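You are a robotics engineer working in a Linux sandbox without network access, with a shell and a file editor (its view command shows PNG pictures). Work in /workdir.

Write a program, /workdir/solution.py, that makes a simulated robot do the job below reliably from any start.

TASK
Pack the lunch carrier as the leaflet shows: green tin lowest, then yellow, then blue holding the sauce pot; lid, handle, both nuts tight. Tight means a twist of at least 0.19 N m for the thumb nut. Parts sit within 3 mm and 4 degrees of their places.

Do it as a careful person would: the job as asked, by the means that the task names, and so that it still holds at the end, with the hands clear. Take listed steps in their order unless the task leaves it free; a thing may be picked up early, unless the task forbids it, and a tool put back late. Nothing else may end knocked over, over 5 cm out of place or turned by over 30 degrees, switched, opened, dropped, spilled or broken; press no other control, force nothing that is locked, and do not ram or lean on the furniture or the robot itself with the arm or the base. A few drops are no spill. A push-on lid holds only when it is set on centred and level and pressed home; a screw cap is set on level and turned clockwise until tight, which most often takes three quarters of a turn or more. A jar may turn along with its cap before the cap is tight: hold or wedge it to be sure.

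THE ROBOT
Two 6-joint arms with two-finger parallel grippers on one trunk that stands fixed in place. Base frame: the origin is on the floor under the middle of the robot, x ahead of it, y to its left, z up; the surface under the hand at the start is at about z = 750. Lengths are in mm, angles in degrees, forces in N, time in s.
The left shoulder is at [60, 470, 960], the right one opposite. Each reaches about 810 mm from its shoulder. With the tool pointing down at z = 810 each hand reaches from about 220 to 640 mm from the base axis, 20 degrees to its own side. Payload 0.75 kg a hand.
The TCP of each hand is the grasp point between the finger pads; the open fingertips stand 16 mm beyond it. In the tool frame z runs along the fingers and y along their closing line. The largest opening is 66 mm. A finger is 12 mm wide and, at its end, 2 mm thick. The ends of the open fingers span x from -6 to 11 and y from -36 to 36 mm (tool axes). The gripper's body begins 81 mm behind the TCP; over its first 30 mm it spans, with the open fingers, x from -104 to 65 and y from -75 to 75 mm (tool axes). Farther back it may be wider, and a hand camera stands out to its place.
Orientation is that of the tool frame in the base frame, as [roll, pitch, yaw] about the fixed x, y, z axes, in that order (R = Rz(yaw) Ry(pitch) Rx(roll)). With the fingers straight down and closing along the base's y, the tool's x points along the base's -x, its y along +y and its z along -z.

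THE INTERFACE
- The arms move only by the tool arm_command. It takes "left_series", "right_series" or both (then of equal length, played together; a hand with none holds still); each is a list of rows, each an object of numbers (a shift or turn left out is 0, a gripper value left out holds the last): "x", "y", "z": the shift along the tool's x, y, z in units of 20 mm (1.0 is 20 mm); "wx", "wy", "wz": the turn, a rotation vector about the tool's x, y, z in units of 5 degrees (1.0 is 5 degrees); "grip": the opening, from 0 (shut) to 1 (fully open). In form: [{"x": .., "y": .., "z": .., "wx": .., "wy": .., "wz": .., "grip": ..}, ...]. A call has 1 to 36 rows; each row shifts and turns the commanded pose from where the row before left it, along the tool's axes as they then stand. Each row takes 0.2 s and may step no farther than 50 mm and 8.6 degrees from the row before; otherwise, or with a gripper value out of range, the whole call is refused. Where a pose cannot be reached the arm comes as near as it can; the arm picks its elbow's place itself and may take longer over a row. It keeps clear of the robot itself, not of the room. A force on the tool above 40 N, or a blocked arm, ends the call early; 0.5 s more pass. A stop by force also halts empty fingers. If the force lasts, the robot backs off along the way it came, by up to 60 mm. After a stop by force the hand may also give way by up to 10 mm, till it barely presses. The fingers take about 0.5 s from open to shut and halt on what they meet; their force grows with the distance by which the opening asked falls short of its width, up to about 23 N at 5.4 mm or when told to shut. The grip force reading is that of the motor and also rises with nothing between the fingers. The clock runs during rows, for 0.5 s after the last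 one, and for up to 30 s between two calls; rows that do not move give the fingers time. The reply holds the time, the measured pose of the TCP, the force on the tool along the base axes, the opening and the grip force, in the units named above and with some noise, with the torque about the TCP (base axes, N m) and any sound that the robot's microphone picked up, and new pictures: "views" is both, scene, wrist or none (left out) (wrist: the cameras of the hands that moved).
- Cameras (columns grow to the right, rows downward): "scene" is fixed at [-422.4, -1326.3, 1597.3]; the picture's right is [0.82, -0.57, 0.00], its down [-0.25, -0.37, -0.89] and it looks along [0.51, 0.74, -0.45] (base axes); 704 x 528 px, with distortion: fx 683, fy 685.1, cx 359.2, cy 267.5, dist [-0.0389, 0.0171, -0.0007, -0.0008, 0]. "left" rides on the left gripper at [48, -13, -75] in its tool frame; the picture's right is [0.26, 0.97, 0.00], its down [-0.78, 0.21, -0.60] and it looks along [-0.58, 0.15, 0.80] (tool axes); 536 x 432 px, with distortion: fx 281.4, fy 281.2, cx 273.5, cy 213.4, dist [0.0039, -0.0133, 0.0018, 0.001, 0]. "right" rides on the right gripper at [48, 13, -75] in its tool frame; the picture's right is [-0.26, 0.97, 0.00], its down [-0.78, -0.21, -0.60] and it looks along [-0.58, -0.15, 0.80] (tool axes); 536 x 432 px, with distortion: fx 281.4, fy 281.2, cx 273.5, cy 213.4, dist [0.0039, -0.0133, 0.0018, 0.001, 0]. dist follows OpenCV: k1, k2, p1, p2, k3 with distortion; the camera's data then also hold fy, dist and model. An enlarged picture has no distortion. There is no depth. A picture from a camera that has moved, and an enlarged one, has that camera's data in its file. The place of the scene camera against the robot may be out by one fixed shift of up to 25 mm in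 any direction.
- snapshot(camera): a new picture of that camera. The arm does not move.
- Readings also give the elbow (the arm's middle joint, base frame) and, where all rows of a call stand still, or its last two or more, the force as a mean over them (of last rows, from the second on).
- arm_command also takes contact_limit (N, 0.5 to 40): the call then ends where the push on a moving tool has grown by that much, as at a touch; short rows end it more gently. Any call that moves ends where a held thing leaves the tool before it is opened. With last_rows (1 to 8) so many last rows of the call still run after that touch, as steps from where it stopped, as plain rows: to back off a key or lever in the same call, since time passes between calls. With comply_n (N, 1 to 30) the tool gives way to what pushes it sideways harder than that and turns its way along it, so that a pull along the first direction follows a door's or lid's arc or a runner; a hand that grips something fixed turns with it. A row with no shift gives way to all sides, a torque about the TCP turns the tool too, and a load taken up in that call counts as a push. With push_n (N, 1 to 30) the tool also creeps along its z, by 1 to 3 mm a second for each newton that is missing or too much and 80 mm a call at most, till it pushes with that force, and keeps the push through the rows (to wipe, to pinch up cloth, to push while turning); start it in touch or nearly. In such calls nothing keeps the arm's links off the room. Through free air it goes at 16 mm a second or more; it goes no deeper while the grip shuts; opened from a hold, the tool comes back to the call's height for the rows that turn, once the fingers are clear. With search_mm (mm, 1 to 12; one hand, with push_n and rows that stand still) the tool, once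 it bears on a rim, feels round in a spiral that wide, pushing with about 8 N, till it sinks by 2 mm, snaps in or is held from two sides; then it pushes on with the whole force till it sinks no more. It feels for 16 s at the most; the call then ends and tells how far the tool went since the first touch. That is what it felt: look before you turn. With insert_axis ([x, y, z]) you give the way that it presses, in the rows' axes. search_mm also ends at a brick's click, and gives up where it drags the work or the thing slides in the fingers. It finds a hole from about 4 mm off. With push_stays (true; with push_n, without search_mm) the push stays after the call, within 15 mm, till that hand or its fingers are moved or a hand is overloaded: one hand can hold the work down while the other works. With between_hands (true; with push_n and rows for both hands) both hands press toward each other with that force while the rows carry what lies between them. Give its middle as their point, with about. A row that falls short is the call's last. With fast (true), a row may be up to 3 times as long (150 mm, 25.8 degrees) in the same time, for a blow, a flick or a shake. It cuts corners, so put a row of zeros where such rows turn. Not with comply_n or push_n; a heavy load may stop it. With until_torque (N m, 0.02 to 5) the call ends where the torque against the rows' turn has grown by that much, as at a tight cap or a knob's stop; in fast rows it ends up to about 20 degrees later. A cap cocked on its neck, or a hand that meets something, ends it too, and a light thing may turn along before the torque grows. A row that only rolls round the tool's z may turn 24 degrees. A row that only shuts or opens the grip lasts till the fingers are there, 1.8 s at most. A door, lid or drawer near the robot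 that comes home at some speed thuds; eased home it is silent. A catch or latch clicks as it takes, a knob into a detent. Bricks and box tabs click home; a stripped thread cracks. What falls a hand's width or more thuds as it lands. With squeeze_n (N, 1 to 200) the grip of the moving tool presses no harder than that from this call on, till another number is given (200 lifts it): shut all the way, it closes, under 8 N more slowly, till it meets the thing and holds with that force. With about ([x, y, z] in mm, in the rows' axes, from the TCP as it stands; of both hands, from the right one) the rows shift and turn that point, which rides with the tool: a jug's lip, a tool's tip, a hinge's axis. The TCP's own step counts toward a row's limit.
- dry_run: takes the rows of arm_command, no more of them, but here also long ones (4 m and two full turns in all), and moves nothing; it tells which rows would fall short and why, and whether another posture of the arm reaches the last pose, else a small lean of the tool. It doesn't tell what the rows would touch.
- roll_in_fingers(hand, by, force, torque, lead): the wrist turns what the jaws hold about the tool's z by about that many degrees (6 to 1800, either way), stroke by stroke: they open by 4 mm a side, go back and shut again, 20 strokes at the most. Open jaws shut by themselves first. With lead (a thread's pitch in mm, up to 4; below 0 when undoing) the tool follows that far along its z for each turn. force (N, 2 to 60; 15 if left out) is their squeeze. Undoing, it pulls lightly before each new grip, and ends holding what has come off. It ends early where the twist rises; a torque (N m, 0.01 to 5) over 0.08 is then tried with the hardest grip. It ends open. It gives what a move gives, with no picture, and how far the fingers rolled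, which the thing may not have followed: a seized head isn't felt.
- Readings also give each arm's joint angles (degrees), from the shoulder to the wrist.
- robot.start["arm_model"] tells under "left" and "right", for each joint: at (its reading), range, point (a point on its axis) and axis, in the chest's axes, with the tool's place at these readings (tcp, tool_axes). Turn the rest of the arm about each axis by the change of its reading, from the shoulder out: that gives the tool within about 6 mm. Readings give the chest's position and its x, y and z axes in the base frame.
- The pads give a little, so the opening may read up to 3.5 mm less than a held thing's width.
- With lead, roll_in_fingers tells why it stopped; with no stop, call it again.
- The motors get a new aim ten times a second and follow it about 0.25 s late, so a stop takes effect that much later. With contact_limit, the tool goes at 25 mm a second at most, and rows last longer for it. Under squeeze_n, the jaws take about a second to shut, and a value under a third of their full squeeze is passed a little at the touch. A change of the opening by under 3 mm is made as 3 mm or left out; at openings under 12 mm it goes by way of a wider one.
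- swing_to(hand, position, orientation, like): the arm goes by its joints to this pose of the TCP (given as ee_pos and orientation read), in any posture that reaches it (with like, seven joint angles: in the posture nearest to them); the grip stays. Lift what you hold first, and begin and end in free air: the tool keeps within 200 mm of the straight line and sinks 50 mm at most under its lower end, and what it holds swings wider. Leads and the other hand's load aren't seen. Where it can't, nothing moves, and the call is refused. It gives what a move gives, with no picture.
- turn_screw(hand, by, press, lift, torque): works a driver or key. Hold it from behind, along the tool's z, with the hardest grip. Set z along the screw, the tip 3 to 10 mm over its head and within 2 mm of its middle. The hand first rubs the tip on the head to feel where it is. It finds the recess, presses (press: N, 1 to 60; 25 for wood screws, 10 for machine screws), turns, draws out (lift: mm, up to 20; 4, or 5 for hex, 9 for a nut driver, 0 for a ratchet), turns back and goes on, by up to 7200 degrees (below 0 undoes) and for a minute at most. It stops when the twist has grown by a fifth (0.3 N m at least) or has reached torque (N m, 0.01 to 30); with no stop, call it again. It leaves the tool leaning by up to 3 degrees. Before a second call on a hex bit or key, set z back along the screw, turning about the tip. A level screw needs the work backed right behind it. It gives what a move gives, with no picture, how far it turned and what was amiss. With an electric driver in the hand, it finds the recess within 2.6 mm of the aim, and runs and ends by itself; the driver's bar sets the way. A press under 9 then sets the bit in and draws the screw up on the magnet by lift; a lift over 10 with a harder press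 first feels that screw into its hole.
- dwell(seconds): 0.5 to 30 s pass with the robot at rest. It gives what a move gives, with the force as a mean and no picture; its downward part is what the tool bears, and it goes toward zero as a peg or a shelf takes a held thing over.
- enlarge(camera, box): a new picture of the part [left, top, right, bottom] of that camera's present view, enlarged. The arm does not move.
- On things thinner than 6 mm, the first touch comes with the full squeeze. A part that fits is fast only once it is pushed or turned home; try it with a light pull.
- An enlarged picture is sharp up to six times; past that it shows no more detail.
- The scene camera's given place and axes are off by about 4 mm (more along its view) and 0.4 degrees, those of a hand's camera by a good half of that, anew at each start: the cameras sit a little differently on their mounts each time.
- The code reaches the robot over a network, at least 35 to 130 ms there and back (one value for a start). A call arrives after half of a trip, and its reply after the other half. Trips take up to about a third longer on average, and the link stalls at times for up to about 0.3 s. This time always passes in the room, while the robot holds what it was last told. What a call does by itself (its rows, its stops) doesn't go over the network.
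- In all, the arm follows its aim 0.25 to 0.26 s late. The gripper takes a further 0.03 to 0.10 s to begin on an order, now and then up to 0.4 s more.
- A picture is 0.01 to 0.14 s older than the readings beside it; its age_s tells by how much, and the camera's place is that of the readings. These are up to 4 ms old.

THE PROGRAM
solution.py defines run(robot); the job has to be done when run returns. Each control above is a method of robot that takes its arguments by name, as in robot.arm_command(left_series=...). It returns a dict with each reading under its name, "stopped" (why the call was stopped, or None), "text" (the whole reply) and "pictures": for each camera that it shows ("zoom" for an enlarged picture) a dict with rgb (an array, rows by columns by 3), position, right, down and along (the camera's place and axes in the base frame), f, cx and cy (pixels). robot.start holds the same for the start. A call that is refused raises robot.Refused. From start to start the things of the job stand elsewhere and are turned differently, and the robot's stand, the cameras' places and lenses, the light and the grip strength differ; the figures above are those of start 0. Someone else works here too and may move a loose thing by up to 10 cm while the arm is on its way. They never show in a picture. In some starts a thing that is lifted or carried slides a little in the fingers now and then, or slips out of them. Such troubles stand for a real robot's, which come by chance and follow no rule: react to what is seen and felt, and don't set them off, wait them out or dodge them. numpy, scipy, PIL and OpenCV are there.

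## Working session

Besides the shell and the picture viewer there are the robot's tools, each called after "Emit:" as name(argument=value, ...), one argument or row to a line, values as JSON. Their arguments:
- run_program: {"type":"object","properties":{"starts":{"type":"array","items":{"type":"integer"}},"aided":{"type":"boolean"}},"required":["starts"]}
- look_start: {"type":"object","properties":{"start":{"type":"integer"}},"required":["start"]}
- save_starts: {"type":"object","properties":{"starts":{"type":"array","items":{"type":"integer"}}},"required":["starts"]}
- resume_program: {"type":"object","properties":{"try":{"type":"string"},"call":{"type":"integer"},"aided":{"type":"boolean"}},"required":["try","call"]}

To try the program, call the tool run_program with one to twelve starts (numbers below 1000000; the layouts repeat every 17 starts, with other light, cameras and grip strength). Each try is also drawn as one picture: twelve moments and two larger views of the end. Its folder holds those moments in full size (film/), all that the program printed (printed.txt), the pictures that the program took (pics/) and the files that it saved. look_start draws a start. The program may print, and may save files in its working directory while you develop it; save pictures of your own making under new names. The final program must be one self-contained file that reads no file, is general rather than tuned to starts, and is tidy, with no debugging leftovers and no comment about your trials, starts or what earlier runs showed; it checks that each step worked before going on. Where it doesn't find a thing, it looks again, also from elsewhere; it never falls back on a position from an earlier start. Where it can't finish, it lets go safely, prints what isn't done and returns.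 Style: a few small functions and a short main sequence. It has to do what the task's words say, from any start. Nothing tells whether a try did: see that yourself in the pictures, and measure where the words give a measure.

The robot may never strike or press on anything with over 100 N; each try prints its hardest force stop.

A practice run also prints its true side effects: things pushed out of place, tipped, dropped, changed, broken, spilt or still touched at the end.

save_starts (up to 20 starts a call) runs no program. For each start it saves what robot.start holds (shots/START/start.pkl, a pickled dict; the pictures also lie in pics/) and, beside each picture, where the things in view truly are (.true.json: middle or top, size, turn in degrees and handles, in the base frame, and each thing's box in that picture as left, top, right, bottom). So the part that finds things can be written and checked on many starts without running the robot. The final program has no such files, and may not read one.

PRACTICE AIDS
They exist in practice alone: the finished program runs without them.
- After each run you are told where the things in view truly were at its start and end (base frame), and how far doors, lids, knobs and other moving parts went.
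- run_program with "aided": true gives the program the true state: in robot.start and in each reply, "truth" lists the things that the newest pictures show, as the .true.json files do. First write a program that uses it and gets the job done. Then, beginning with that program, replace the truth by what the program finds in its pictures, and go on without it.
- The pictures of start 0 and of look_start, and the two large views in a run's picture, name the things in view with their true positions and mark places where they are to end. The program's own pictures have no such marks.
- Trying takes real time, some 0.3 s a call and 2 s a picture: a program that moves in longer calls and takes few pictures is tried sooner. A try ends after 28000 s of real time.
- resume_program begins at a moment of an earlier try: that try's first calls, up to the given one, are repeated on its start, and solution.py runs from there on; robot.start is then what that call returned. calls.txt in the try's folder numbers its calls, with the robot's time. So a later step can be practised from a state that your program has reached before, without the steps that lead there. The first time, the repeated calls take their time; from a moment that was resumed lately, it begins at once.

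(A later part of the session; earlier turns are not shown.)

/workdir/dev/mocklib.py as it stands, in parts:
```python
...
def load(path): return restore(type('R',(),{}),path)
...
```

View /workdir/runs/047_start165/film.png

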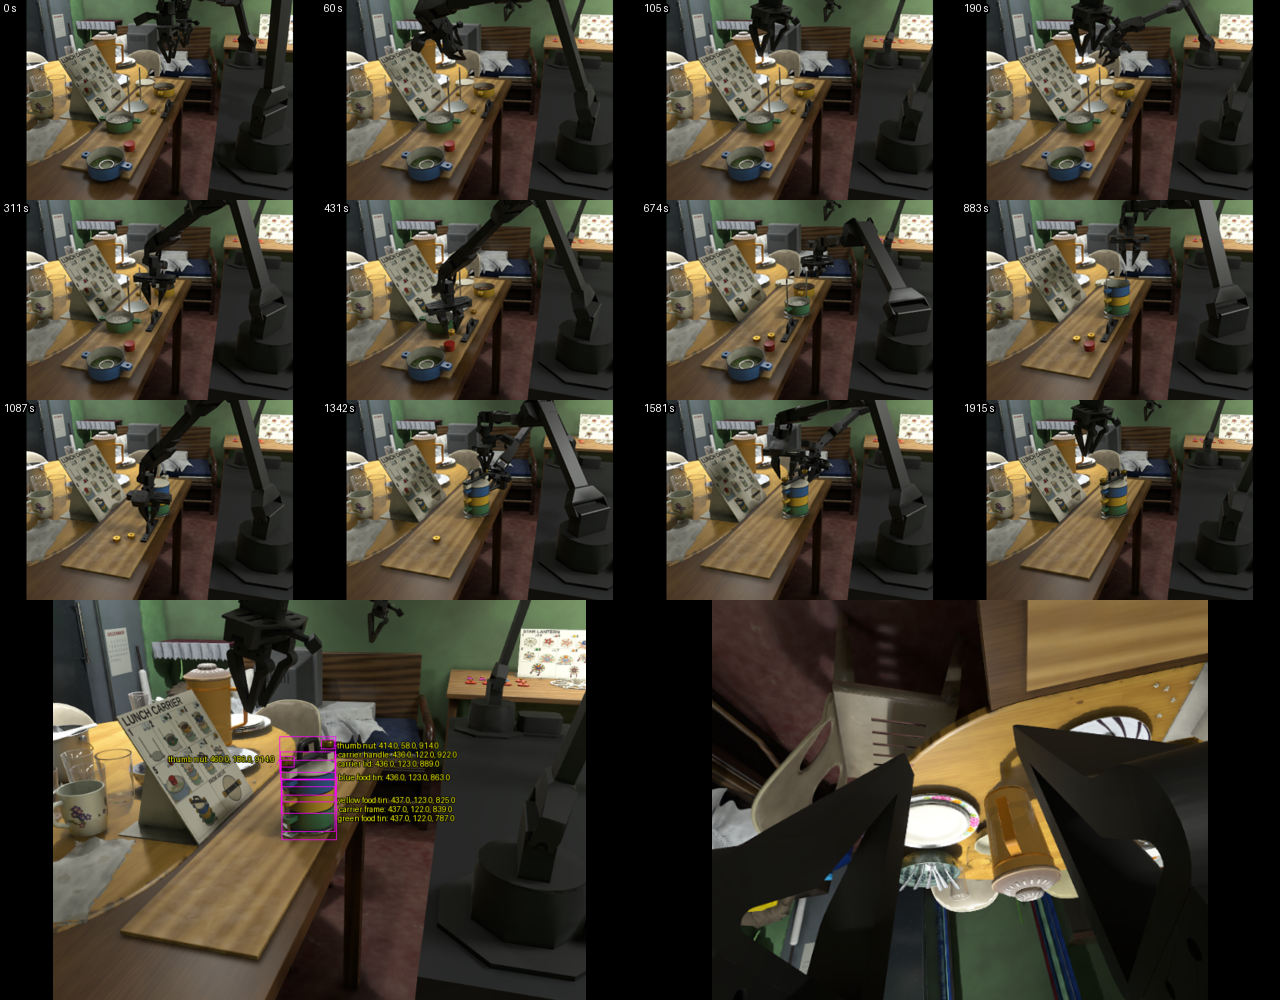

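```bash
cd /workdir; python - <<'EOF'
import cv2,glob,numpy as np,os
rows=[];a=[];b=[]
for s in range(160,170):
    d=f'runs/047_start{s}'
    im=cv2.imread(d+'/film.png')[600:,:640]
    m=(im[...,0]>200)&(im[...,2]>200)&(im[...,1]<80)
    y,x=np.argwhere(m).mean(0).astype(int) if m.any() else (200,320)
    p=np.pad(im,((100,100),(100,100),(0,0)))[y+20:y+180,x+20:x+180]
    p=cv2.resize(p,(320,320),interpolation=cv2.INTER_CUBIC);cv2.putText(p,str(s),(5,20),0,.7,(255,255,255),2);a.append(p)
    z=sorted(glob.glob(d+'/pics/*.png')+glob.glob(d+'/pics/*.jpg'),key=lambda f:int(os.path.basename(f).split('_')[0]))
    b.append(cv2.resize(cv2.imread(z[-1]),(320,258)));print(s,len(z),z[-1])
cv2.imwrite('tmp/ends.png',np.vstack([np.hstack(a[:5]),np.hstack(b[:5]),np.hstack(a[5:]),np.hstack(b[5:])]))
EOF
ls runs/047_start163/pics | head; cat runs/047_start16[35679]/printed.txt
```

```text
160 239 runs/047_start160/pics/903_zoom.png
161 234 runs/047_start161/pics/931_zoom.png
162 226 runs/047_start162/pics/903_zoom.png
163 286 runs/047_start163/pics/1061_zoom.png
164 275 runs/047_start164/pics/958_zoom.png
165 279 runs/047_start165/pics/1010_zoom.png
166 225 runs/047_start166/pics/853_zoom.png
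167 270 runs/047_start167/pics/1004_zoom.png
168 235 runs/047_start168/pics/889_zoom.png
169 241 runs/047_start169/pics/915_zoom.png
000_left.json
000_left.png
000_right.json
000_right.png
000_scene.json
000_scene.png
008_zoom.json
008_zoom.png
009_zoom.json
009_zoom.png
lost the yellow tin
lost the yellow tin
the left arm stopped: stopped in row 8 (left hand): the held thing left the tool; the commanded pose is now the measured one
lost the sauce pot
lost the green tin
lost the blue tin
the left arm stopped: stopped in row 7 (left hand): the held thing left the tool; the commanded pose is now the measured one
lost the green tin
lost the frame
```

View /workdir/tmp/ends.png

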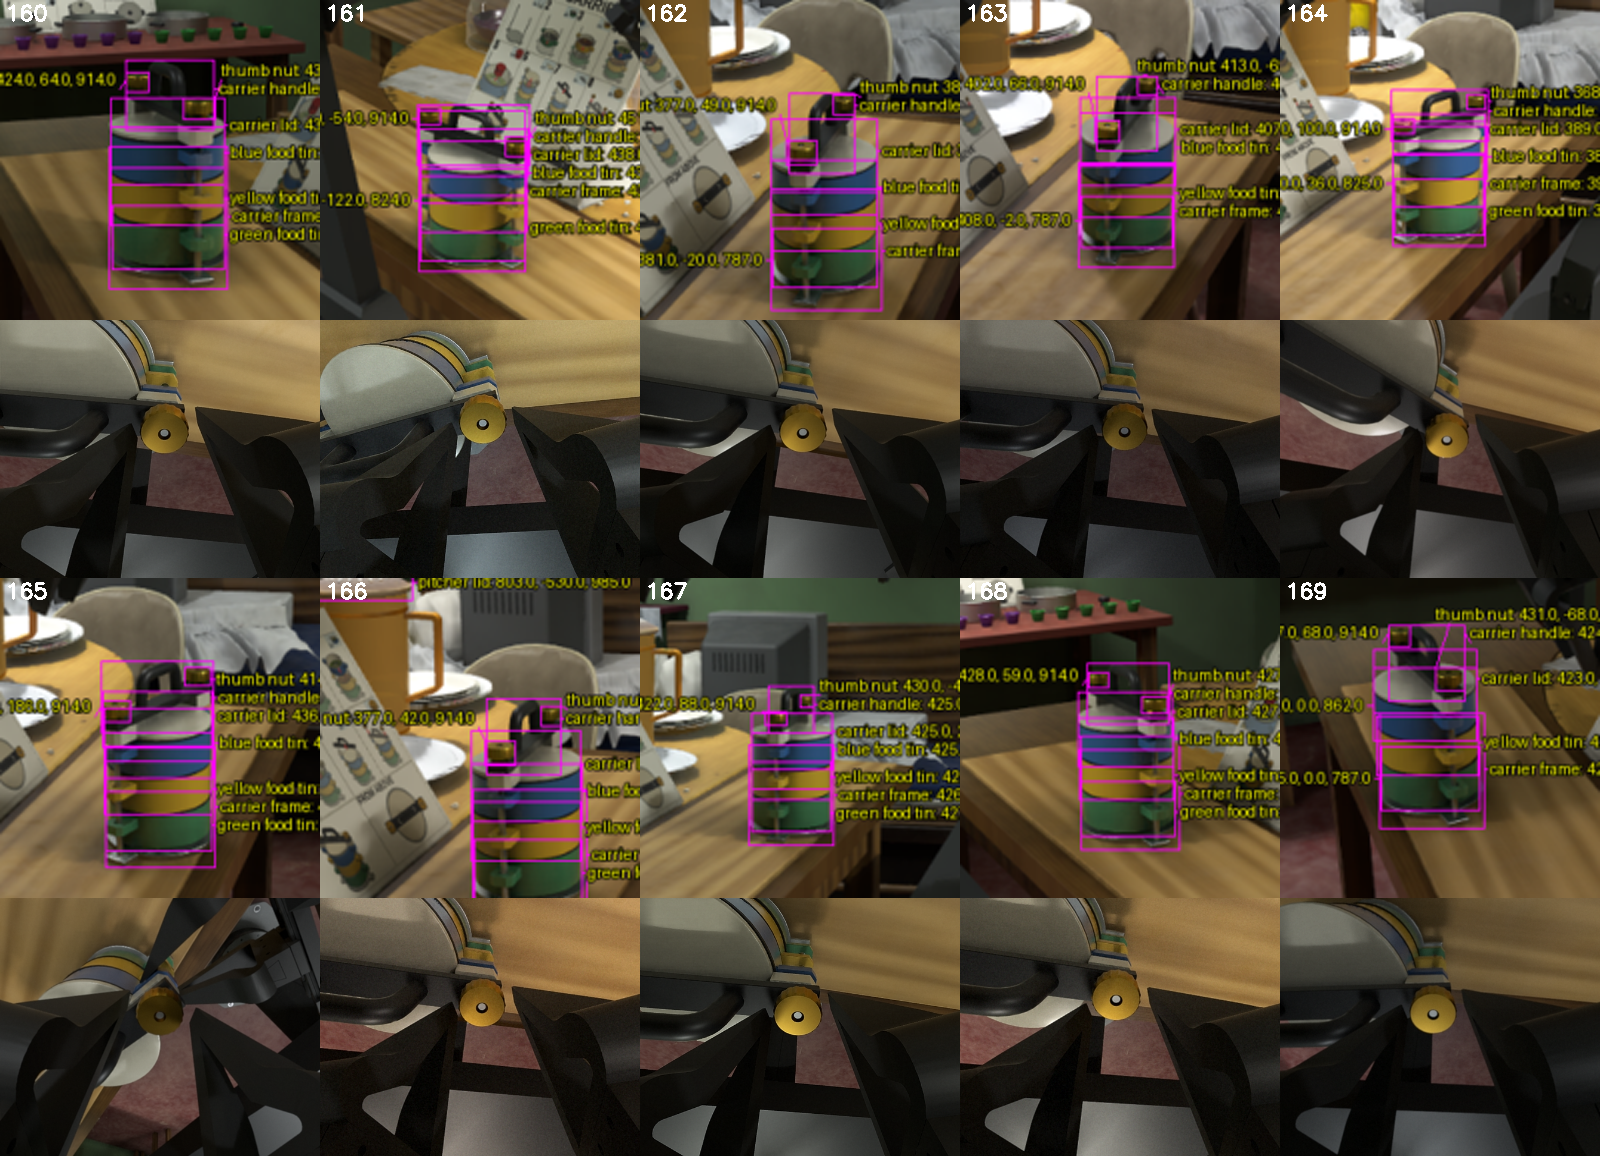

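Emit:
run_program(
  starts=[170,171,172,173,174,175,176],
)

```text
start 170: the program ran to its end; ended at 1748 s after 850 calls; force stops 0; side effects: none; picture: runs/048_start170/film.png
truly, at the start (base frame, mm): carrier frame middle [516.0, -39.0, 839.0], turned -90.0 degrees; green food tin middle [522.0, 146.0, 779.0], turned -90.0 degrees; yellow food tin middle [436.0, -224.0, 779.0], turned -90.0 degrees; blue food tin middle [496.0, 359.0, 779.0], turned 138.0 degrees; red sauce pot middle [416.0, 167.0, 769.0], turned 19.0 degrees; carrier lid middle [525.0, -369.0, 768.0], turned -90.0 degrees; carrier handle middle [406.0, -33.0, 781.0], turned -90.0 degrees; thumb nut middle [438.0, -371.0, 765.0], turned -126.0 degrees; thumb nut middle [598.0, -217.0, 760.0], turned -46.0 degrees; long bamboo board middle [481.0, -39.0, 754.0], turned -90.0 degrees
truly, at the end (base frame, mm): carrier frame middle [420.0, -3.0, 839.0], turned -84.0 degrees; green food tin middle [421.0, -4.0, 787.0], turned -84.0 degrees; yellow food tin middle [420.0, -3.0, 824.0], turned -84.0 degrees; blue food tin middle [420.0, -4.0, 862.0], turned 96.0 degrees; red sauce pot middle [420.0, -4.0, 865.0], turned -6.0 degrees; carrier lid middle [420.0, -3.0, 889.0], turned -84.0 degrees; carrier handle middle [420.0, -4.0, 922.0], turned -84.0 degrees; thumb nut middle [428.0, -70.0, 914.0], turned 158.0 degrees; thumb nut middle [413.0, 65.0, 914.0], turned -32.0 degrees
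lost the nut

start 171: the program ran to its end; ended at 1784 s after 902 calls; force stops 0; side effects: none; picture: runs/048_start171/film.png
truly, at the start (base frame, mm): carrier frame middle [524.0, -37.0, 839.0], turned -91.0 degrees; green food tin middle [532.0, 148.0, 779.0], turned -91.0 degrees; yellow food tin middle [441.0, -220.0, 779.0], turned -91.0 degrees; blue food tin middle [478.0, 376.0, 779.0], turned -18.0 degrees; red sauce pot middle [440.0, 192.0, 769.0], turned 41.0 degrees; carrier lid middle [482.0, -414.0, 768.0], turned 27.0 degrees; carrier handle middle [414.0, -30.0, 781.0], turned -91.0 degrees; thumb nut middle [526.0, -189.0, 765.0], turned -109.0 degrees; thumb nut middle [374.0, -116.0, 762.0], turned -153.0 degrees; long bamboo board middle [489.0, -36.0, 754.0], turned -91.0 degrees
truly, at the end (base frame, mm): carrier frame middle [428.0, -12.0, 839.0], turned -89.0 degrees; green food tin middle [429.0, -13.0, 787.0], turned -89.0 degrees; yellow food tin middle [428.0, -12.0, 824.0], turned -88.0 degrees; blue food tin middle [427.0, -13.0, 862.0], turned -89.0 degrees; red sauce pot middle [428.0, -14.0, 865.0], turned 11.0 degrees; carrier lid middle [428.0, -12.0, 889.0], turned 91.0 degrees; carrier handle middle [428.0, -12.0, 922.0], turned -89.0 degrees; thumb nut middle [430.0, -80.0, 914.0], turned 9.0 degrees; thumb nut middle [427.0, 56.0, 914.0], turned -138.0 degrees
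lost the frame
lost the blue tin

start 172: the program ran to its end; ended at 2057 s after 1015 calls; force stops 0; side effects: none; picture: runs/048_start172/film.png
truly, at the start (base frame, mm): carrier frame middle [524.0, 1.0, 839.0], turned -89.0 degrees; green food tin middle [525.0, 186.0, 779.0], turned -89.0 degrees; yellow food tin middle [440.0, -205.0, 779.0], turned 7.0 degrees; blue food tin middle [412.0, 387.0, 779.0], turned 69.0 degrees; red sauce pot middle [378.0, 225.0, 769.0], turned 74.0 degrees; carrier lid middle [558.0, -360.0, 768.0], turned -14.0 degrees; carrier handle middle [414.0, 4.0, 781.0], turned -89.0 degrees; thumb nut middle [562.0, -133.0, 765.0], turned -89.0 degrees; thumb nut middle [594.0, -212.0, 765.0], turned 96.0 degrees; long bamboo board middle [489.0, 0.0, 754.0], turned -89.0 degrees; lunch leaflet middle [713.0, 15.0, 874.0], turned -90.0 degrees
truly, at the end (base frame, mm): carrier frame middle [427.0, -9.0, 839.0], turned -93.0 degrees; green food tin middle [427.0, -10.0, 787.0], turned -93.0 degrees; yellow food tin middle [426.0, -9.0, 825.0], turned -92.0 degrees; blue food tin middle [426.0, -10.0, 862.0], turned 88.0 degrees; red sauce pot middle [427.0, -10.0, 865.0], turned 41.0 degrees; carrier lid middle [426.0, -9.0, 889.0], turned -93.0 degrees; carrier handle middle [426.0, -9.0, 922.0], turned -93.0 degrees; thumb nut middle [430.0, 59.0, 914.0], turned -77.0 degrees; thumb nut middle [423.0, -77.0, 914.0], turned 137.0 degrees
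lost the blue tin
the frame has moved

start 173: the program ran to its end; ended at 1565 s after 783 calls; force stops 0; side effects: none; picture: runs/048_start173/film.png
truly, at the start (base frame, mm): carrier frame middle [371.0, 60.0, 839.0], turned 96.0 degrees; green food tin middle [385.0, 235.0, 779.0], turned -90.0 degrees; yellow food tin middle [300.0, -135.0, 779.0], turned -90.0 degrees; blue food tin middle [288.0, 473.0, 779.0], turned -115.0 degrees; red sauce pot middle [267.0, 243.0, 769.0], turned 136.0 degrees; carrier lid middle [296.0, -319.0, 768.0], turned 97.0 degrees; carrier handle middle [270.0, 55.0, 781.0], turned -90.0 degrees; thumb nut middle [400.0, -99.0, 765.0], turned -132.0 degrees; thumb nut middle [415.0, -145.0, 765.0], turned -90.0 degrees; rice crumb middle [500.0, -148.0, 753.0], turned 50.0 degrees; rice crumb middle [512.0, -126.0, 753.0], turned -90.0 degrees; rice crumb middle [540.0, -102.0, 753.0], turned -20.0 degrees; rice crumb middle [572.0, -114.0, 753.0], turned -170.0 degrees; long bamboo board middle [345.0, 50.0, 754.0], turned -90.0 degrees; lunch leaflet middle [563.0, 65.0, 874.0], turned -90.0 degrees; dirty spoon middle [680.0, -211.0, 766.0], turned 0.0 degrees
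truly, at the end (base frame, mm): carrier frame middle [382.0, 19.0, 839.0], turned 89.0 degrees; green food tin middle [382.0, 18.0, 787.0], turned -91.0 degrees; yellow food tin middle [382.0, 19.0, 825.0], turned -91.0 degrees; blue food tin middle [382.0, 18.0, 862.0], turned 89.0 degrees; red sauce pot middle [382.0, 17.0, 865.0], turned 106.0 degrees; carrier lid middle [381.0, 19.0, 889.0], turned 89.0 degrees; carrier handle middle [381.0, 18.0, 922.0], turned -91.0 degrees; thumb nut middle [382.0, 87.0, 914.0], turned -36.0 degrees; thumb nut middle [381.0, -49.0, 914.0], turned 171.0 degrees; pitcher lid middle [753.0, -430.0, 985.0], turned -170.0 degrees; dish rag middle [619.0, 364.0, 753.0], its own corners [[520.0, 470.0, 754.0], [602.0, 222.0, 754.0], [712.0, 259.0, 755.0], [634.0, 504.0, 753.0]], 99% lying open; amber pitcher middle [729.0, -434.0, 860.0], turned -170.0 degrees
lost the lid

start 174: the program ran to its end; ended at 1846 s after 916 calls; force stops 0; side effects: none; picture: runs/048_start174/film.png
truly, at the start (base frame, mm): carrier frame middle [573.0, -92.0, 839.0], turned -90.0 degrees; green food tin middle [577.0, 93.0, 779.0], turned -90.0 degrees; yellow food tin middle [492.0, -253.0, 779.0], turned -178.0 degrees; blue food tin middle [501.0, 286.0, 779.0], turned -59.0 degrees; red sauce pot middle [462.0, 78.0, 769.0], turned -90.0 degrees; carrier lid middle [654.0, -418.0, 767.0], turned -89.0 degrees; carrier handle middle [440.0, -36.0, 781.0], turned -95.0 degrees; thumb nut middle [464.0, -356.0, 765.0], turned 83.0 degrees; thumb nut middle [641.0, -288.0, 765.0], turned 4.0 degrees; long bamboo board middle [538.0, -92.0, 754.0], turned -90.0 degrees
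truly, at the end (base frame, mm): carrier frame middle [481.0, -205.0, 839.0], turned -69.0 degrees; green food tin middle [481.0, -206.0, 787.0], turned -69.0 degrees; yellow food tin middle [481.0, -206.0, 824.0], turned -68.0 degrees; blue food tin middle [480.0, -206.0, 862.0], turned -69.0 degrees; red sauce pot middle [480.0, -205.0, 865.0], turned -38.0 degrees; carrier lid middle [480.0, -205.0, 889.0], turned -69.0 degrees; carrier handle middle [480.0, -205.0, 922.0], turned -69.0 degrees; thumb nut middle [505.0, -268.0, 914.0], turned 141.0 degrees; thumb nut middle [456.0, -141.0, 914.0], turned -137.0 degrees

start 175: the program ran to its end; ended at 1636 s after 785 calls; force stops 0; side effects: none; picture: runs/048_start175/film.png
truly, at the start (base frame, mm): carrier frame middle [422.0, 70.0, 839.0], turned -90.0 degrees; green food tin middle [426.0, 255.0, 779.0], turned -90.0 degrees; yellow food tin middle [309.0, -196.0, 779.0], turned 93.0 degrees; blue food tin middle [361.0, 490.0, 779.0], turned -166.0 degrees; red sauce pot middle [325.0, 210.0, 769.0], turned -100.0 degrees; carrier lid middle [471.0, -248.0, 768.0], turned 124.0 degrees; carrier handle middle [312.0, 75.0, 781.0], turned -90.0 degrees; thumb nut middle [409.0, -75.0, 765.0], turned -35.0 degrees; thumb nut middle [356.0, -39.0, 765.0], turned -61.0 degrees; long bamboo board middle [387.0, 70.0, 754.0], turned -90.0 degrees; lunch leaflet middle [613.0, 115.0, 874.0], turned -90.0 degrees; rice crumb middle [562.0, -76.0, 753.0], turned -90.0 degrees; rice crumb middle [557.0, -32.0, 753.0], turned 120.0 degrees
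truly, at the end (base frame, mm): carrier frame middle [328.0, 52.0, 839.0], turned -106.0 degrees; green food tin middle [328.0, 50.0, 787.0], turned -106.0 degrees; yellow food tin middle [327.0, 52.0, 824.0], turned 73.0 degrees; blue food tin middle [327.0, 53.0, 862.0], turned 75.0 degrees; red sauce pot middle [328.0, 52.0, 865.0], turned -142.0 degrees; carrier lid middle [327.0, 52.0, 889.0], turned 74.0 degrees; carrier handle middle [327.0, 51.0, 922.0], turned -106.0 degrees; thumb nut middle [309.0, -13.0, 914.0], turned 120.0 degrees; thumb nut middle [346.0, 117.0, 914.0], turned -117.0 degrees; pitcher lid middle [803.0, -380.0, 985.0], turned -170.0 degrees; dish rag middle [669.0, 414.0, 753.0], its own corners [[570.0, 520.0, 754.0], [652.0, 272.0, 754.0], [762.0, 309.0, 755.0], [684.0, 554.0, 753.0]], 99% lying open; amber pitcher middle [779.0, -384.0, 860.0], turned -170.0 degrees
the left arm stopped: stopped in row 6 (left hand): the held thing left the tool; the commanded pose is now the measured one

start 176: the program ran to its end; ended at 1960 s after 930 calls; force stops 0; side effects: none; picture: runs/048_start176/film.png
truly, at the start (base frame, mm): carrier frame middle [579.0, -110.0, 839.0], turned -90.0 degrees; green food tin middle [523.0, 96.0, 779.0], turned -88.0 degrees; yellow food tin middle [500.0, -295.0, 779.0], turned -90.0 degrees; blue food tin middle [566.0, 287.0, 779.0], turned 73.0 degrees; red sauce pot middle [428.0, 57.0, 767.0], turned -173.0 degrees; carrier lid middle [505.0, -485.0, 768.0], turned 166.0 degrees; carrier handle middle [447.0, -106.0, 781.0], turned -94.0 degrees; thumb nut middle [635.0, -220.0, 765.0], turned -71.0 degrees; thumb nut middle [583.0, -282.0, 765.0], turned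 -97.0 degrees; long bamboo board middle [544.0, -110.0, 754.0], turned -90.0 degrees; lunch leaflet middle [763.0, -85.0, 874.0], turned -90.0 degrees
truly, at the end (base frame, mm): carrier frame middle [473.0, -203.0, 839.0], turned -70.0 degrees; green food tin middle [474.0, -203.0, 787.0], turned -70.0 degrees; yellow food tin middle [474.0, -203.0, 825.0], turned -70.0 degrees; blue food tin middle [473.0, -204.0, 862.0], turned 109.0 degrees; red sauce pot middle [473.0, -203.0, 865.0], turned 117.0 degrees; carrier lid middle [473.0, -203.0, 889.0], turned 109.0 degrees; carrier handle middle [473.0, -203.0, 922.0], turned -70.0 degrees; thumb nut middle [450.0, -139.0, 914.0], turned -123.0 degrees; thumb nut middle [496.0, -267.0, 914.0], turned -164.0 degrees
lost the frame
```

```bash
cd /workdir; cp solution.py final_solution.py; cmp solution.py runs/048_start170/solution.py && cmp solution.py runs/047_start160/solution.py && echo same; python - <<'EOF'
import cv2,glob,numpy as np,os
rows=[];a=[];b=[]
for s in range(170,177):
    d=f'runs/048_start{s}'
    im=cv2.imread(d+'/film.png')[600:,:640]
    m=(im[...,0]>200)&(im[...,2]>200)&(im[...,1]<80)
    y,x=np.unravel_index(cv2.GaussianBlur(m.astype(np.float32),(0,0),25).argmax(),m.shape)
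    p=np.pad(im,((100,100),(100,100),(0,0)))[y+20:y+180,x+20:x+180]
    p=cv2.resize(p,(320,320),interpolation=cv2.INTER_CUBIC);cv2.putText(p,str(s),(5,20),0,.7,(255,255,255),2);a.append(p)
    z=sorted(glob.glob(d+'/pics/*.png'),key=lambda f:int(os.path.basename(f).split('_')[0]))
    b.append(cv2.resize(cv2.imread(z[-1]),(320,258)))
a.append(a[0]*0);b.append(b[0]*0)
cv2.imwrite('tmp/ends2.png',np.vstack([np.hstack(a[:4]),np.hstack(b[:4]),np.hstack(a[4:]),np.hstack(b[4:])]))
EOF
for s in 174 175 176; do echo == $s; tail -16 runs/048_start$s/calls.txt | tr '\n' ';'; echo; done
```

```text
same
== 174
901 1817.9 s arm_command;902 1818.0 s enlarge;903 1820.0 s arm_command;904 1820.9 s arm_command;905 1821.9 s arm_command;906 1822.7 s arm_command;907 1823.7 s arm_command;908 1823.7 s enlarge;909 1825.8 s arm_command;910 1828.6 s arm_command;911 1829.5 s arm_command;912 1832.1 s arm_command;913 1838.3 s arm_command;914 1839.1 s swing_to;915 1845.3 s arm_command;916 1846.1 s swing_to;
== 175
770 1606.5 s arm_command;771 1606.6 s enlarge;772 1609.0 s arm_command;773 1610.2 s arm_command;774 1611.2 s arm_command;775 1613.5 s arm_command;776 1614.5 s arm_command;777 1616.0 s arm_command;778 1616.1 s enlarge;779 1619.7 s arm_command;780 1620.6 s arm_command;781 1623.2 s arm_command;782 1628.1 s arm_command;783 1628.9 s swing_to;784 1635.3 s arm_command;785 1636.0 s swing_to;
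== 176
915 1931.1 s arm_command;916 1931.3 s enlarge;917 1933.1 s arm_command;918 1934.2 s arm_command;919 1935.2 s arm_command;920 1936.3 s arm_command;921 1936.4 s enlarge;922 1938.4 s arm_command;923 1939.9 s arm_command;924 1942.7 s arm_command;925 1943.8 s arm_command;926 1946.5 s arm_command;927 1952.3 s arm_command;928 1953.2 s swing_to;929 1959.4 s arm_command;930 1960.3 s swing_to;
```

View /workdir/tmp/ends2.png

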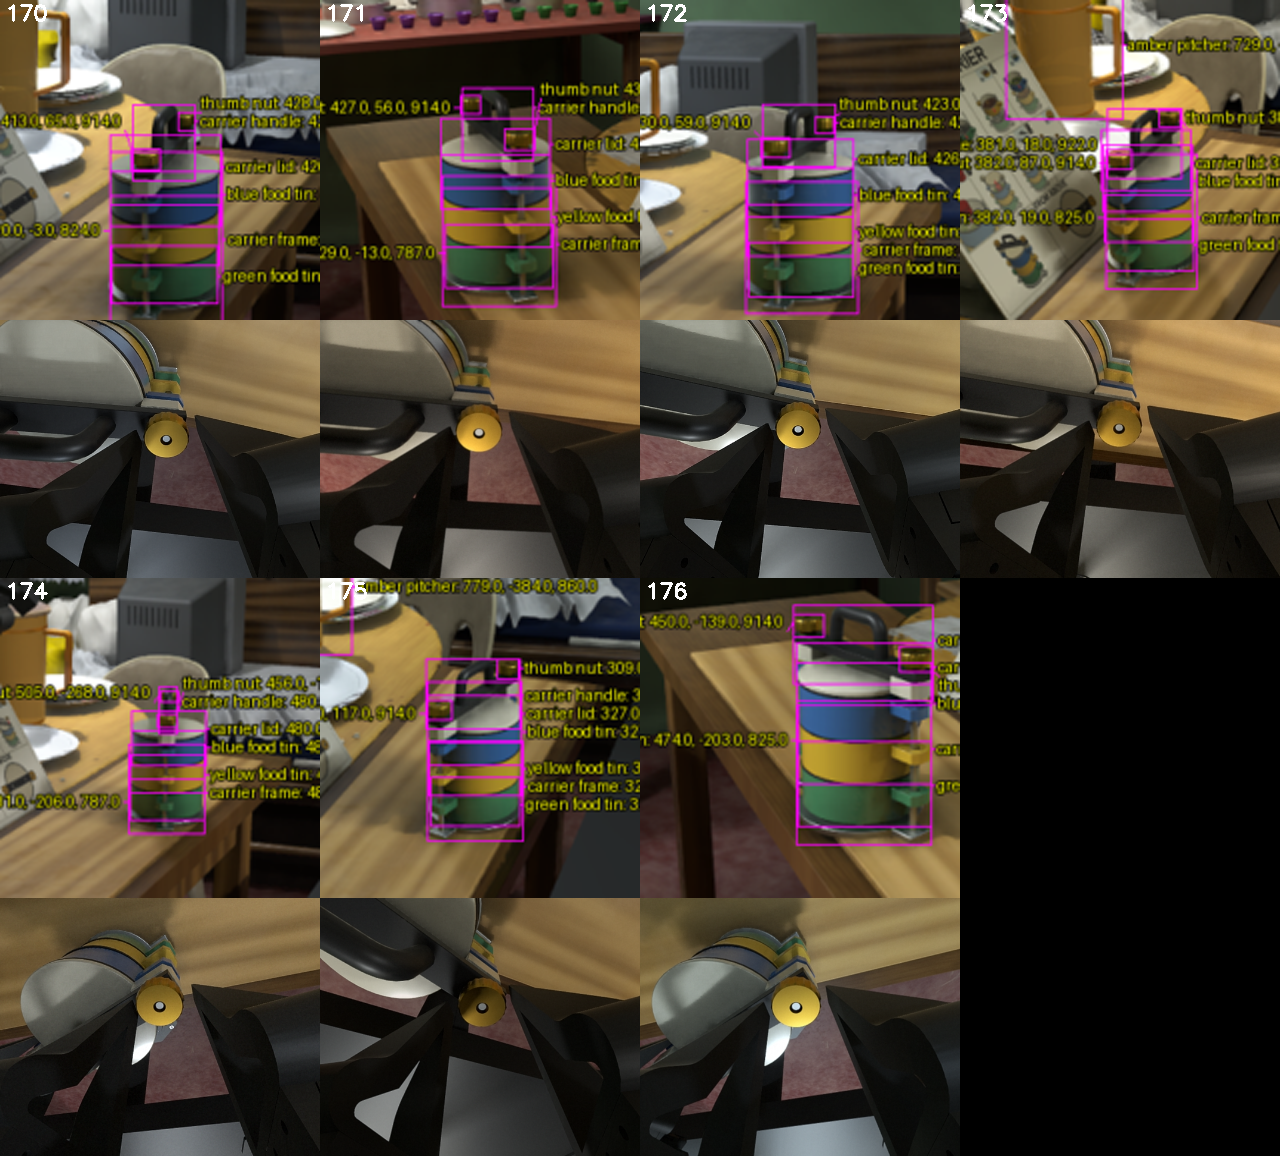

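```bash
cd /workdir; cat > solution.py <<'EOF'
def run(robot):
    s = robot.start
    side = min(("left", "right"), key=lambda h: s[h + "_gripper_force"])
    def state(tag, r):
        t = robot.snapshot(camera=side).get("truth") or []
        print(tag, "roll", r[side + "_joint angles"][6], "torque", r[side + "_torque"][2], r["stopped"],
              [(x["name"], x["yaw"]) for x in t if "nut" in x["name"] or "carrier lid" in x["name"]])
    r = robot.arm_command(**{side + "_series": [{"grip": 0}, {}, {}]})
    state("gripped", r)
    for limit in (0.19, 0.1):
        r = robot.arm_command(**{side + "_series": [{"wz": 0.15}] * 30}, until_torque=limit)
        state("twisted %.2f" % limit, r)
    r = robot.arm_command(**{side + "_series": [{"grip": 0.55}, {}]})
    state("released", r)
EOF
python - <<'EOF'
import json,glob,os
for run,ss in (('047',(163,165,166,167,169)),('048',(170,171,172,173,175,176))):
  for s in ss:
    L=sorted(glob.glob(f'/workdir/runs/{run}_start{s}/pics/*zoom.json'),key=lambda f:int(os.path.basename(f).split('_')[0]))
    D=[json.load(open(f)) for f in L]
    f0=min(d['f'] for d in D)
    print(s,[int(os.path.basename(f).split('_')[0]) for f,d in zip(L,D) if d['f']<f0*1.06 and d['position'][2]>1085 and d['position'][2]<1200][:30])
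EOF
```

```text
163 [8, 16, 26, 32, 40, 53, 62, 241, 268]
165 [8, 15, 26, 32, 39, 54, 63, 73, 80, 168, 175, 517]
166 [8, 14, 24, 31, 39, 48, 177]
167 [8, 17, 27, 33, 41, 52, 129, 290, 362]
169 [8, 16, 27, 34, 43, 53, 228, 231]
170 [9, 18, 28, 37, 45, 55, 199]
171 [8, 15, 26, 33, 40, 50, 242, 400]
172 [9, 14, 25, 31, 38, 51, 61, 71, 147]
173 [8, 18, 27, 33, 41, 370]
175 [8, 16, 26, 32, 40, 193, 199]
176 [8, 17, 28, 35, 44, 56, 70, 79, 86, 239]
```

Emit:
resume_program(
  try="048_start174",
  call=907,
  aided=true,
)

```text
start 174: the program ran to its end; ended at 1829 s after 8 calls; force stops 0; side effects: lc tin blue is still touched; picture: runs/049_start174/film.png
truly, at the start (base frame, mm): carrier frame middle [573.0, -92.0, 839.0], turned -90.0 degrees; green food tin middle [577.0, 93.0, 779.0], turned -90.0 degrees; yellow food tin middle [492.0, -253.0, 779.0], turned -178.0 degrees; blue food tin middle [501.0, 286.0, 779.0], turned -59.0 degrees; red sauce pot middle [462.0, 78.0, 769.0], turned -90.0 degrees; carrier lid middle [654.0, -418.0, 767.0], turned -89.0 degrees; carrier handle middle [440.0, -36.0, 781.0], turned -95.0 degrees; thumb nut middle [464.0, -356.0, 765.0], turned 83.0 degrees; thumb nut middle [641.0, -288.0, 765.0], turned 4.0 degrees; long bamboo board middle [538.0, -92.0, 754.0], turned -90.0 degrees
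truly, at the end (base frame, mm): carrier frame middle [481.0, -205.0, 839.0], turned -69.0 degrees; green food tin middle [481.0, -206.0, 786.0], turned -69.0 degrees; yellow food tin middle [481.0, -206.0, 824.0], turned -69.0 degrees; blue food tin middle [480.0, -206.0, 862.0], turned -69.0 degrees; red sauce pot middle [480.0, -205.0, 865.0], turned -38.0 degrees; carrier lid middle [480.0, -205.0, 889.0], turned -69.0 degrees; carrier handle middle [480.0, -205.0, 922.0], turned -69.0 degrees; thumb nut middle [505.0, -268.0, 914.0], turned 138.0 degrees; long bamboo board middle [539.0, -92.0, 754.0], turned -90.0 degrees; lunch leaflet middle [763.0, -85.0, 874.0], turned -90.0 degrees; swirl plate middle [860.0, -392.0, 761.0], turned -90.0 degrees
gripped roll -155.2 torque 0.0 None [('carrier lid', -69.0), ('thumb nut', 138.0), ('thumb nut', -139.0)]
twisted 0.19 roll -153.9 torque 0.0 stopped in row 4 (right hand): the torque grew by the amount asked; the commanded pose is now the measured one [('carrier lid', -69.0), ('thumb nut', 138.0), ('thumb nut', -139.0)]
twisted 0.10 roll -153.5 torque -0.03 stopped in row 4 (right hand): the torque grew by the amount asked; the commanded pose is now the measured one [('carrier lid', -69.0), ('thumb nut', 138.0), ('thumb nut', -139.0)]
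released roll -153.8 torque -0.02 None [('carrier lid', -69.0), ('thumb nut', 138.0), ('thumb nut', -139.0)]
```

```bash
cd /workdir; python - <<'EOF'
import pickle,glob,numpy as np
for s in (139,140,141,142,143,146,151,153,159):
    f=open(f'/workdir/runs/046_start{s}/log.pkl','rb');S={True:[],False:[]};t=0
    while True:
        try: n,name,kw,r=pickle.load(f)
        except Exception: break
        t=r.get('time_s',t)
        T=r.get('truth') or []
        if name!='enlarge': continue
        fr=[x for x in T if 'carrier lid' in x['name']]
        for x in T:
            if fr and 'nut' in x['name'] and x['centre'][2]>900: S[x['centre'][1]>fr[0]['centre'][1]].append((round(t),round((x['yaw']-fr[0]['yaw'])%360),round(x['yaw'])))
    print(s,'second',' '.join('%d:%d'%v[:2] for v in S[True][-14:]),S[True][-1][2]);print('    first',' '.join('%d:%d'%v[:2] for v in S[False][-6:]),S[False][-1][2])
EOF
cat > solution.py <<'EOF'
def run(robot):
    s = robot.start
    side = min(("left", "right"), key=lambda h: s[h + "_gripper_force"])
    other = "left" if side == "right" else "right"
    def state(tag, r):
        t = robot.snapshot(camera=side).get("truth") or []
        print(tag, r["time_s"], [(x["name"], x["yaw"]) for x in t if "nut" in x["name"] or "carrier lid" in x["name"]])
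    state("start", s)
    state("up", robot.arm_command(**{side + "_series": [{"z": -0.25}] * 9}))
    state("let go", robot.arm_command(**{other + "_series": [{"grip": 0.63}, {}, {}] + [{"z": -0.3}] * 8}))
    for _ in range(4):
        state("dwell", robot.dwell(seconds=15))
EOF
```

```text
139 second 1423:275 1431:275 1452:273 1452:273 1461:273 1461:273 1487:275 1516:273 1527:274 1535:274 1542:274 1548:274 1555:274 1564:274 2
    first 1527:19 1535:18 1542:18 1548:18 1555:18 1564:19 107
140 second 1727:113 1733:107 1754:106 1754:106 1763:106 1763:106 1789:107 1819:107 1827:108 1838:107 1847:107 1854:107 1862:107 1867:107 36
    first 1827:224 1838:219 1847:219 1854:219 1862:218 1867:219 148
141 second 1615:1 1620:0 1641:358 1641:358 1649:358 1649:358 1668:0 1700:359 1708:359 1719:359 1726:359 1733:359 1740:359 1749:359 80
    first 1708:35 1719:35 1726:35 1733:34 1740:34 1749:35 116
142 second 1888:266 1895:266 1914:265 1914:265 1926:265 1926:265 1948:266 1977:266 1984:266 1990:266 2003:266 2011:266 2018:266 2023:266 -166
    first 1984:211 1990:209 2003:209 2011:209 2018:210 2023:213 141
143 second 1552:316 1558:314 1580:313 1580:313 1588:313 1588:313 1614:315 1646:318 1666:316 1678:316 1686:316 1693:316 1700:316 1709:316 -140
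    first 1666:5 1678:359 1686:359 1693:359 1700:359 1709:0 -96
146 second 1556:12 1561:12 1585:10 1585:10 1594:10 1594:10 1617:12 1645:12 1653:12 1660:12 1673:12 1680:12 1688:12 1693:12 93
    first 1653:50 1660:49 1673:49 1680:49 1688:49 1693:51 132
151 second 1490:17 1496:15 1519:13 1519:13 1529:13 1529:13 1553:13 1584:13 1592:13 1604:13 1613:13 1621:13 1627:13 1632:13 110
    first 1592:339 1604:338 1613:338 1621:338 1627:338 1632:344 81
153 second 1659:30 1664:23 1684:21 1684:21 1692:21 1692:21 1714:22 1745:21 1755:22 1765:22 1773:22 1780:22 1787:22 1792:22 -65
    first 1755:101 1765:100 1773:100 1780:100 1787:100 1792:106 19
159 second 1800:343 1809:343 1815:344 1835:344 1835:344 1844:344 1844:344 1866:345 1892:344 1904:345 1912:344 1921:344 1928:345 1934:345 -89
    first 1892:262 1904:240 1912:216 1921:216 1928:216 1934:221 147
```

Emit:
resume_program(
  try="048_start174",
  call=907,
  aided=true,
)

```text
start 174: the program ran to its end; ended at 1892 s after 13 calls; force stops 0; side effects: none; picture: runs/050_start174/film.png
truly, at the start (base frame, mm): carrier frame middle [573.0, -92.0, 839.0], turned -90.0 degrees; green food tin middle [577.0, 93.0, 779.0], turned -90.0 degrees; yellow food tin middle [492.0, -253.0, 779.0], turned -178.0 degrees; blue food tin middle [501.0, 286.0, 779.0], turned -59.0 degrees; red sauce pot middle [462.0, 78.0, 769.0], turned -90.0 degrees; carrier lid middle [654.0, -418.0, 767.0], turned -89.0 degrees; carrier handle middle [440.0, -36.0, 781.0], turned -95.0 degrees; thumb nut middle [464.0, -356.0, 765.0], turned 83.0 degrees; thumb nut middle [641.0, -288.0, 765.0], turned 4.0 degrees; long bamboo board middle [538.0, -92.0, 754.0], turned -90.0 degrees
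truly, at the end (base frame, mm): carrier frame middle [481.0, -205.0, 839.0], turned -69.0 degrees; green food tin middle [481.0, -206.0, 787.0], turned -69.0 degrees; yellow food tin middle [481.0, -206.0, 824.0], turned -68.0 degrees; blue food tin middle [480.0, -206.0, 862.0], turned -69.0 degrees; carrier lid middle [480.0, -205.0, 889.0], turned -69.0 degrees; carrier handle middle [480.0, -205.0, 922.0], turned -69.0 degrees; thumb nut middle [505.0, -268.0, 914.0], turned 141.0 degrees; thumb nut middle [456.0, -141.0, 914.0], turned -137.0 degrees; long bamboo board middle [539.0, -92.0, 754.0], turned -90.0 degrees; lunch leaflet middle [763.0, -85.0, 874.0], turned -90.0 degrees; swirl plate middle [860.0, -392.0, 761.0], turned -90.0 degrees
start 1823.7 [('carrier lid', -69.0), ('thumb nut', 139.0), ('thumb nut', -139.0)]
up 1826.1 [('carrier lid', -69.0), ('thumb nut', 139.0), ('thumb nut', -139.0)]
let go 1829.1 [('carrier lid', -69.0), ('thumb nut', 141.0), ('thumb nut', -137.0)]
dwell 1844.7 [('carrier lid', -69.0), ('thumb nut', 141.0), ('thumb nut', -137.0)]
dwell 1860.3 [('carrier lid', -69.0), ('thumb nut', 141.0), ('thumb nut', -137.0)]
dwell 1875.9 [('carrier lid', -69.0), ('thumb nut', 141.0), ('thumb nut', -137.0)]
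dwell 1891.5 [('carrier lid', -69.0), ('thumb nut', 141.0), ('thumb nut', -137.0)]
```

```bash
cd /workdir; cp final_solution.py solution.py; cmp solution.py runs/048_start176/solution.py && echo restored; timeout 120 python dev/tight2.py 046:142 046:143 046:151 046:153 046:159 046:140; timeout 100 python - <<'EOF'
import cv2,glob,numpy as np,os
ev=[('047',163,241),('047',163,268),('047',165,168),('047',165,517),('047',166,177),('047',167,129),('047',167,290),('047',167,362),('047',169,228),('048',170,199),('048',171,242),('048',171,400),('048',172,147),('048',173,370),('048',175,193),('048',176,239)]
rows=[]
for run,s,n in ev:
    L={int(os.path.basename(f).split('_')[0]):f for f in glob.glob(f'runs/{run}_start{s}/pics/*zoom.png')}
    K=sorted(L);i=K.index(n);r=[]
    for k in K[i-3:i+1]:
        p=cv2.resize(cv2.imread(L[k]),(235,190));cv2.putText(p,f'{s}:{k}',(3,16),0,.55,(255,255,255),2);r.append(p)
    rows.append(np.pad(np.hstack(r),((2,2),(8,8),(0,0))))
cv2.imwrite('tmp/events.png',np.hstack([np.vstack(rows[:8]),np.vstack(rows[8:])]))
EOF
```

```text
restored

== 046_start142
  693 right grip 33: 24>305:0.05 24>307:0.05 24>310:0.07 24>311:0.07 24>306:0.04 24>308:0.06 24>312:0.07 24>306:0.06 24>304:0.07 24>309:0.03 24>312:0.06 258>249:-0.10* 30>20:0.11 29>21:0.24 29>27:0.38 29>21:0.30 17>0:-0.09* 24>297:0.18 14>9:-0.21* 29>2:0.32 29>0:0.27 28>0:0.31 29>-1:0.34 2>-3:-0.20* 
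== 046_start143
  568 right grip 34: 24>301:0.03 24>307:0.05 24>311:0.05 24>310:0.07 24>302:0.07 
  700 left grip 33: 24>305:0.05 24>310:0.11 24>312:0.06 24>305:0.02 24>308:0.04 24>310:0.09 275>274:-0.12* 30>21:0.21 29>28:0.26 29>13:0.08 29>14:0.25 27>2:-0.06* 
  814 right grip 33: 24>294:0.18 223>213:-0.21* 30>6:0.25 28>0:0.25 29>0:0.25 29>0:0.28 19>-1:-0.13* 
== 046_start151
  541 right grip 30: 24>309:0.03 24>306:0.08 24>308:0.02 24>314:0.05 24>305:0.08 
  661 left grip 30: 24>309:0.05 24>310:0.09 24>309:0.06 24>308:0.03 24>310:0.03 24>310:0.06 239>229:-0.02* 29>27:0.28 29>25:0.33 29>4:0.26 30>9:0.09 7>2:-0.24* 
  771 right grip 30: 24>292:0.22 24>14:-0.15* 30>1:0.37 28>0:0.35 28>0:0.37 28>0:0.41 2>-6:-0.17* 
== 046_start153
  665 right grip 25: 24>302:0.02 24>304:0.02 24>307:0.04 24>311:0.05 24>307:0.03 
  769 left grip 25: 24>300:0.02 24>307:0.04 24>310:0.03 24>311:0.07 24>304:0.05 24>308:0.04 217>198:-0.20* 30>17:0.27 29>21:0.22 29>9:0.27 29>3:0.24 5>7:-0.21* 
  877 right grip 25: 24>295:0.16 30>18:-0.11* 30>1:0.29 29>0:0.25 29>0:0.22 29>0:0.23 3>-6:-0.13* 
== 046_start159
  640 right grip 33: 24>305:0.04 24>308:0.04 24>310:0.07 24>309:0.02 24>307:0.05 24>303:0.08 24>308:0.07 24>311:0.04 24>308:0.05 24>306:0.07 24>309:0.10 24>309:0.31 6>2:-0.21* 30>19:0.33 29>6:0.15 29>1:0.10 30>0:0.14 4>-1:-0.20* 260>259:-0.17* 31>22:0.11 28>24:0.44 28>0:0.42 28>0:0.43 2>-5:-0.17* 
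== 046_start140
  631 right grip 31: 24>310:0.02 24>305:0.05 24>306:0.07 24>310:0.08 24>310:0.02 24>301:0.04 24>307:0.05 24>311:0.04 24>310:0.05 24>307:0.05 24>309:0.06 229>229:-0.07* 29>13:0.19 29>26:0.19 28>22:0.26 30>9:0.25 3>6:-0.17* 24>296:0.21 21>13:-0.19* 29>5:0.37 29>0:0.35 29>0:0.34 29>1:0.30 1>-1:-0.08* 
```

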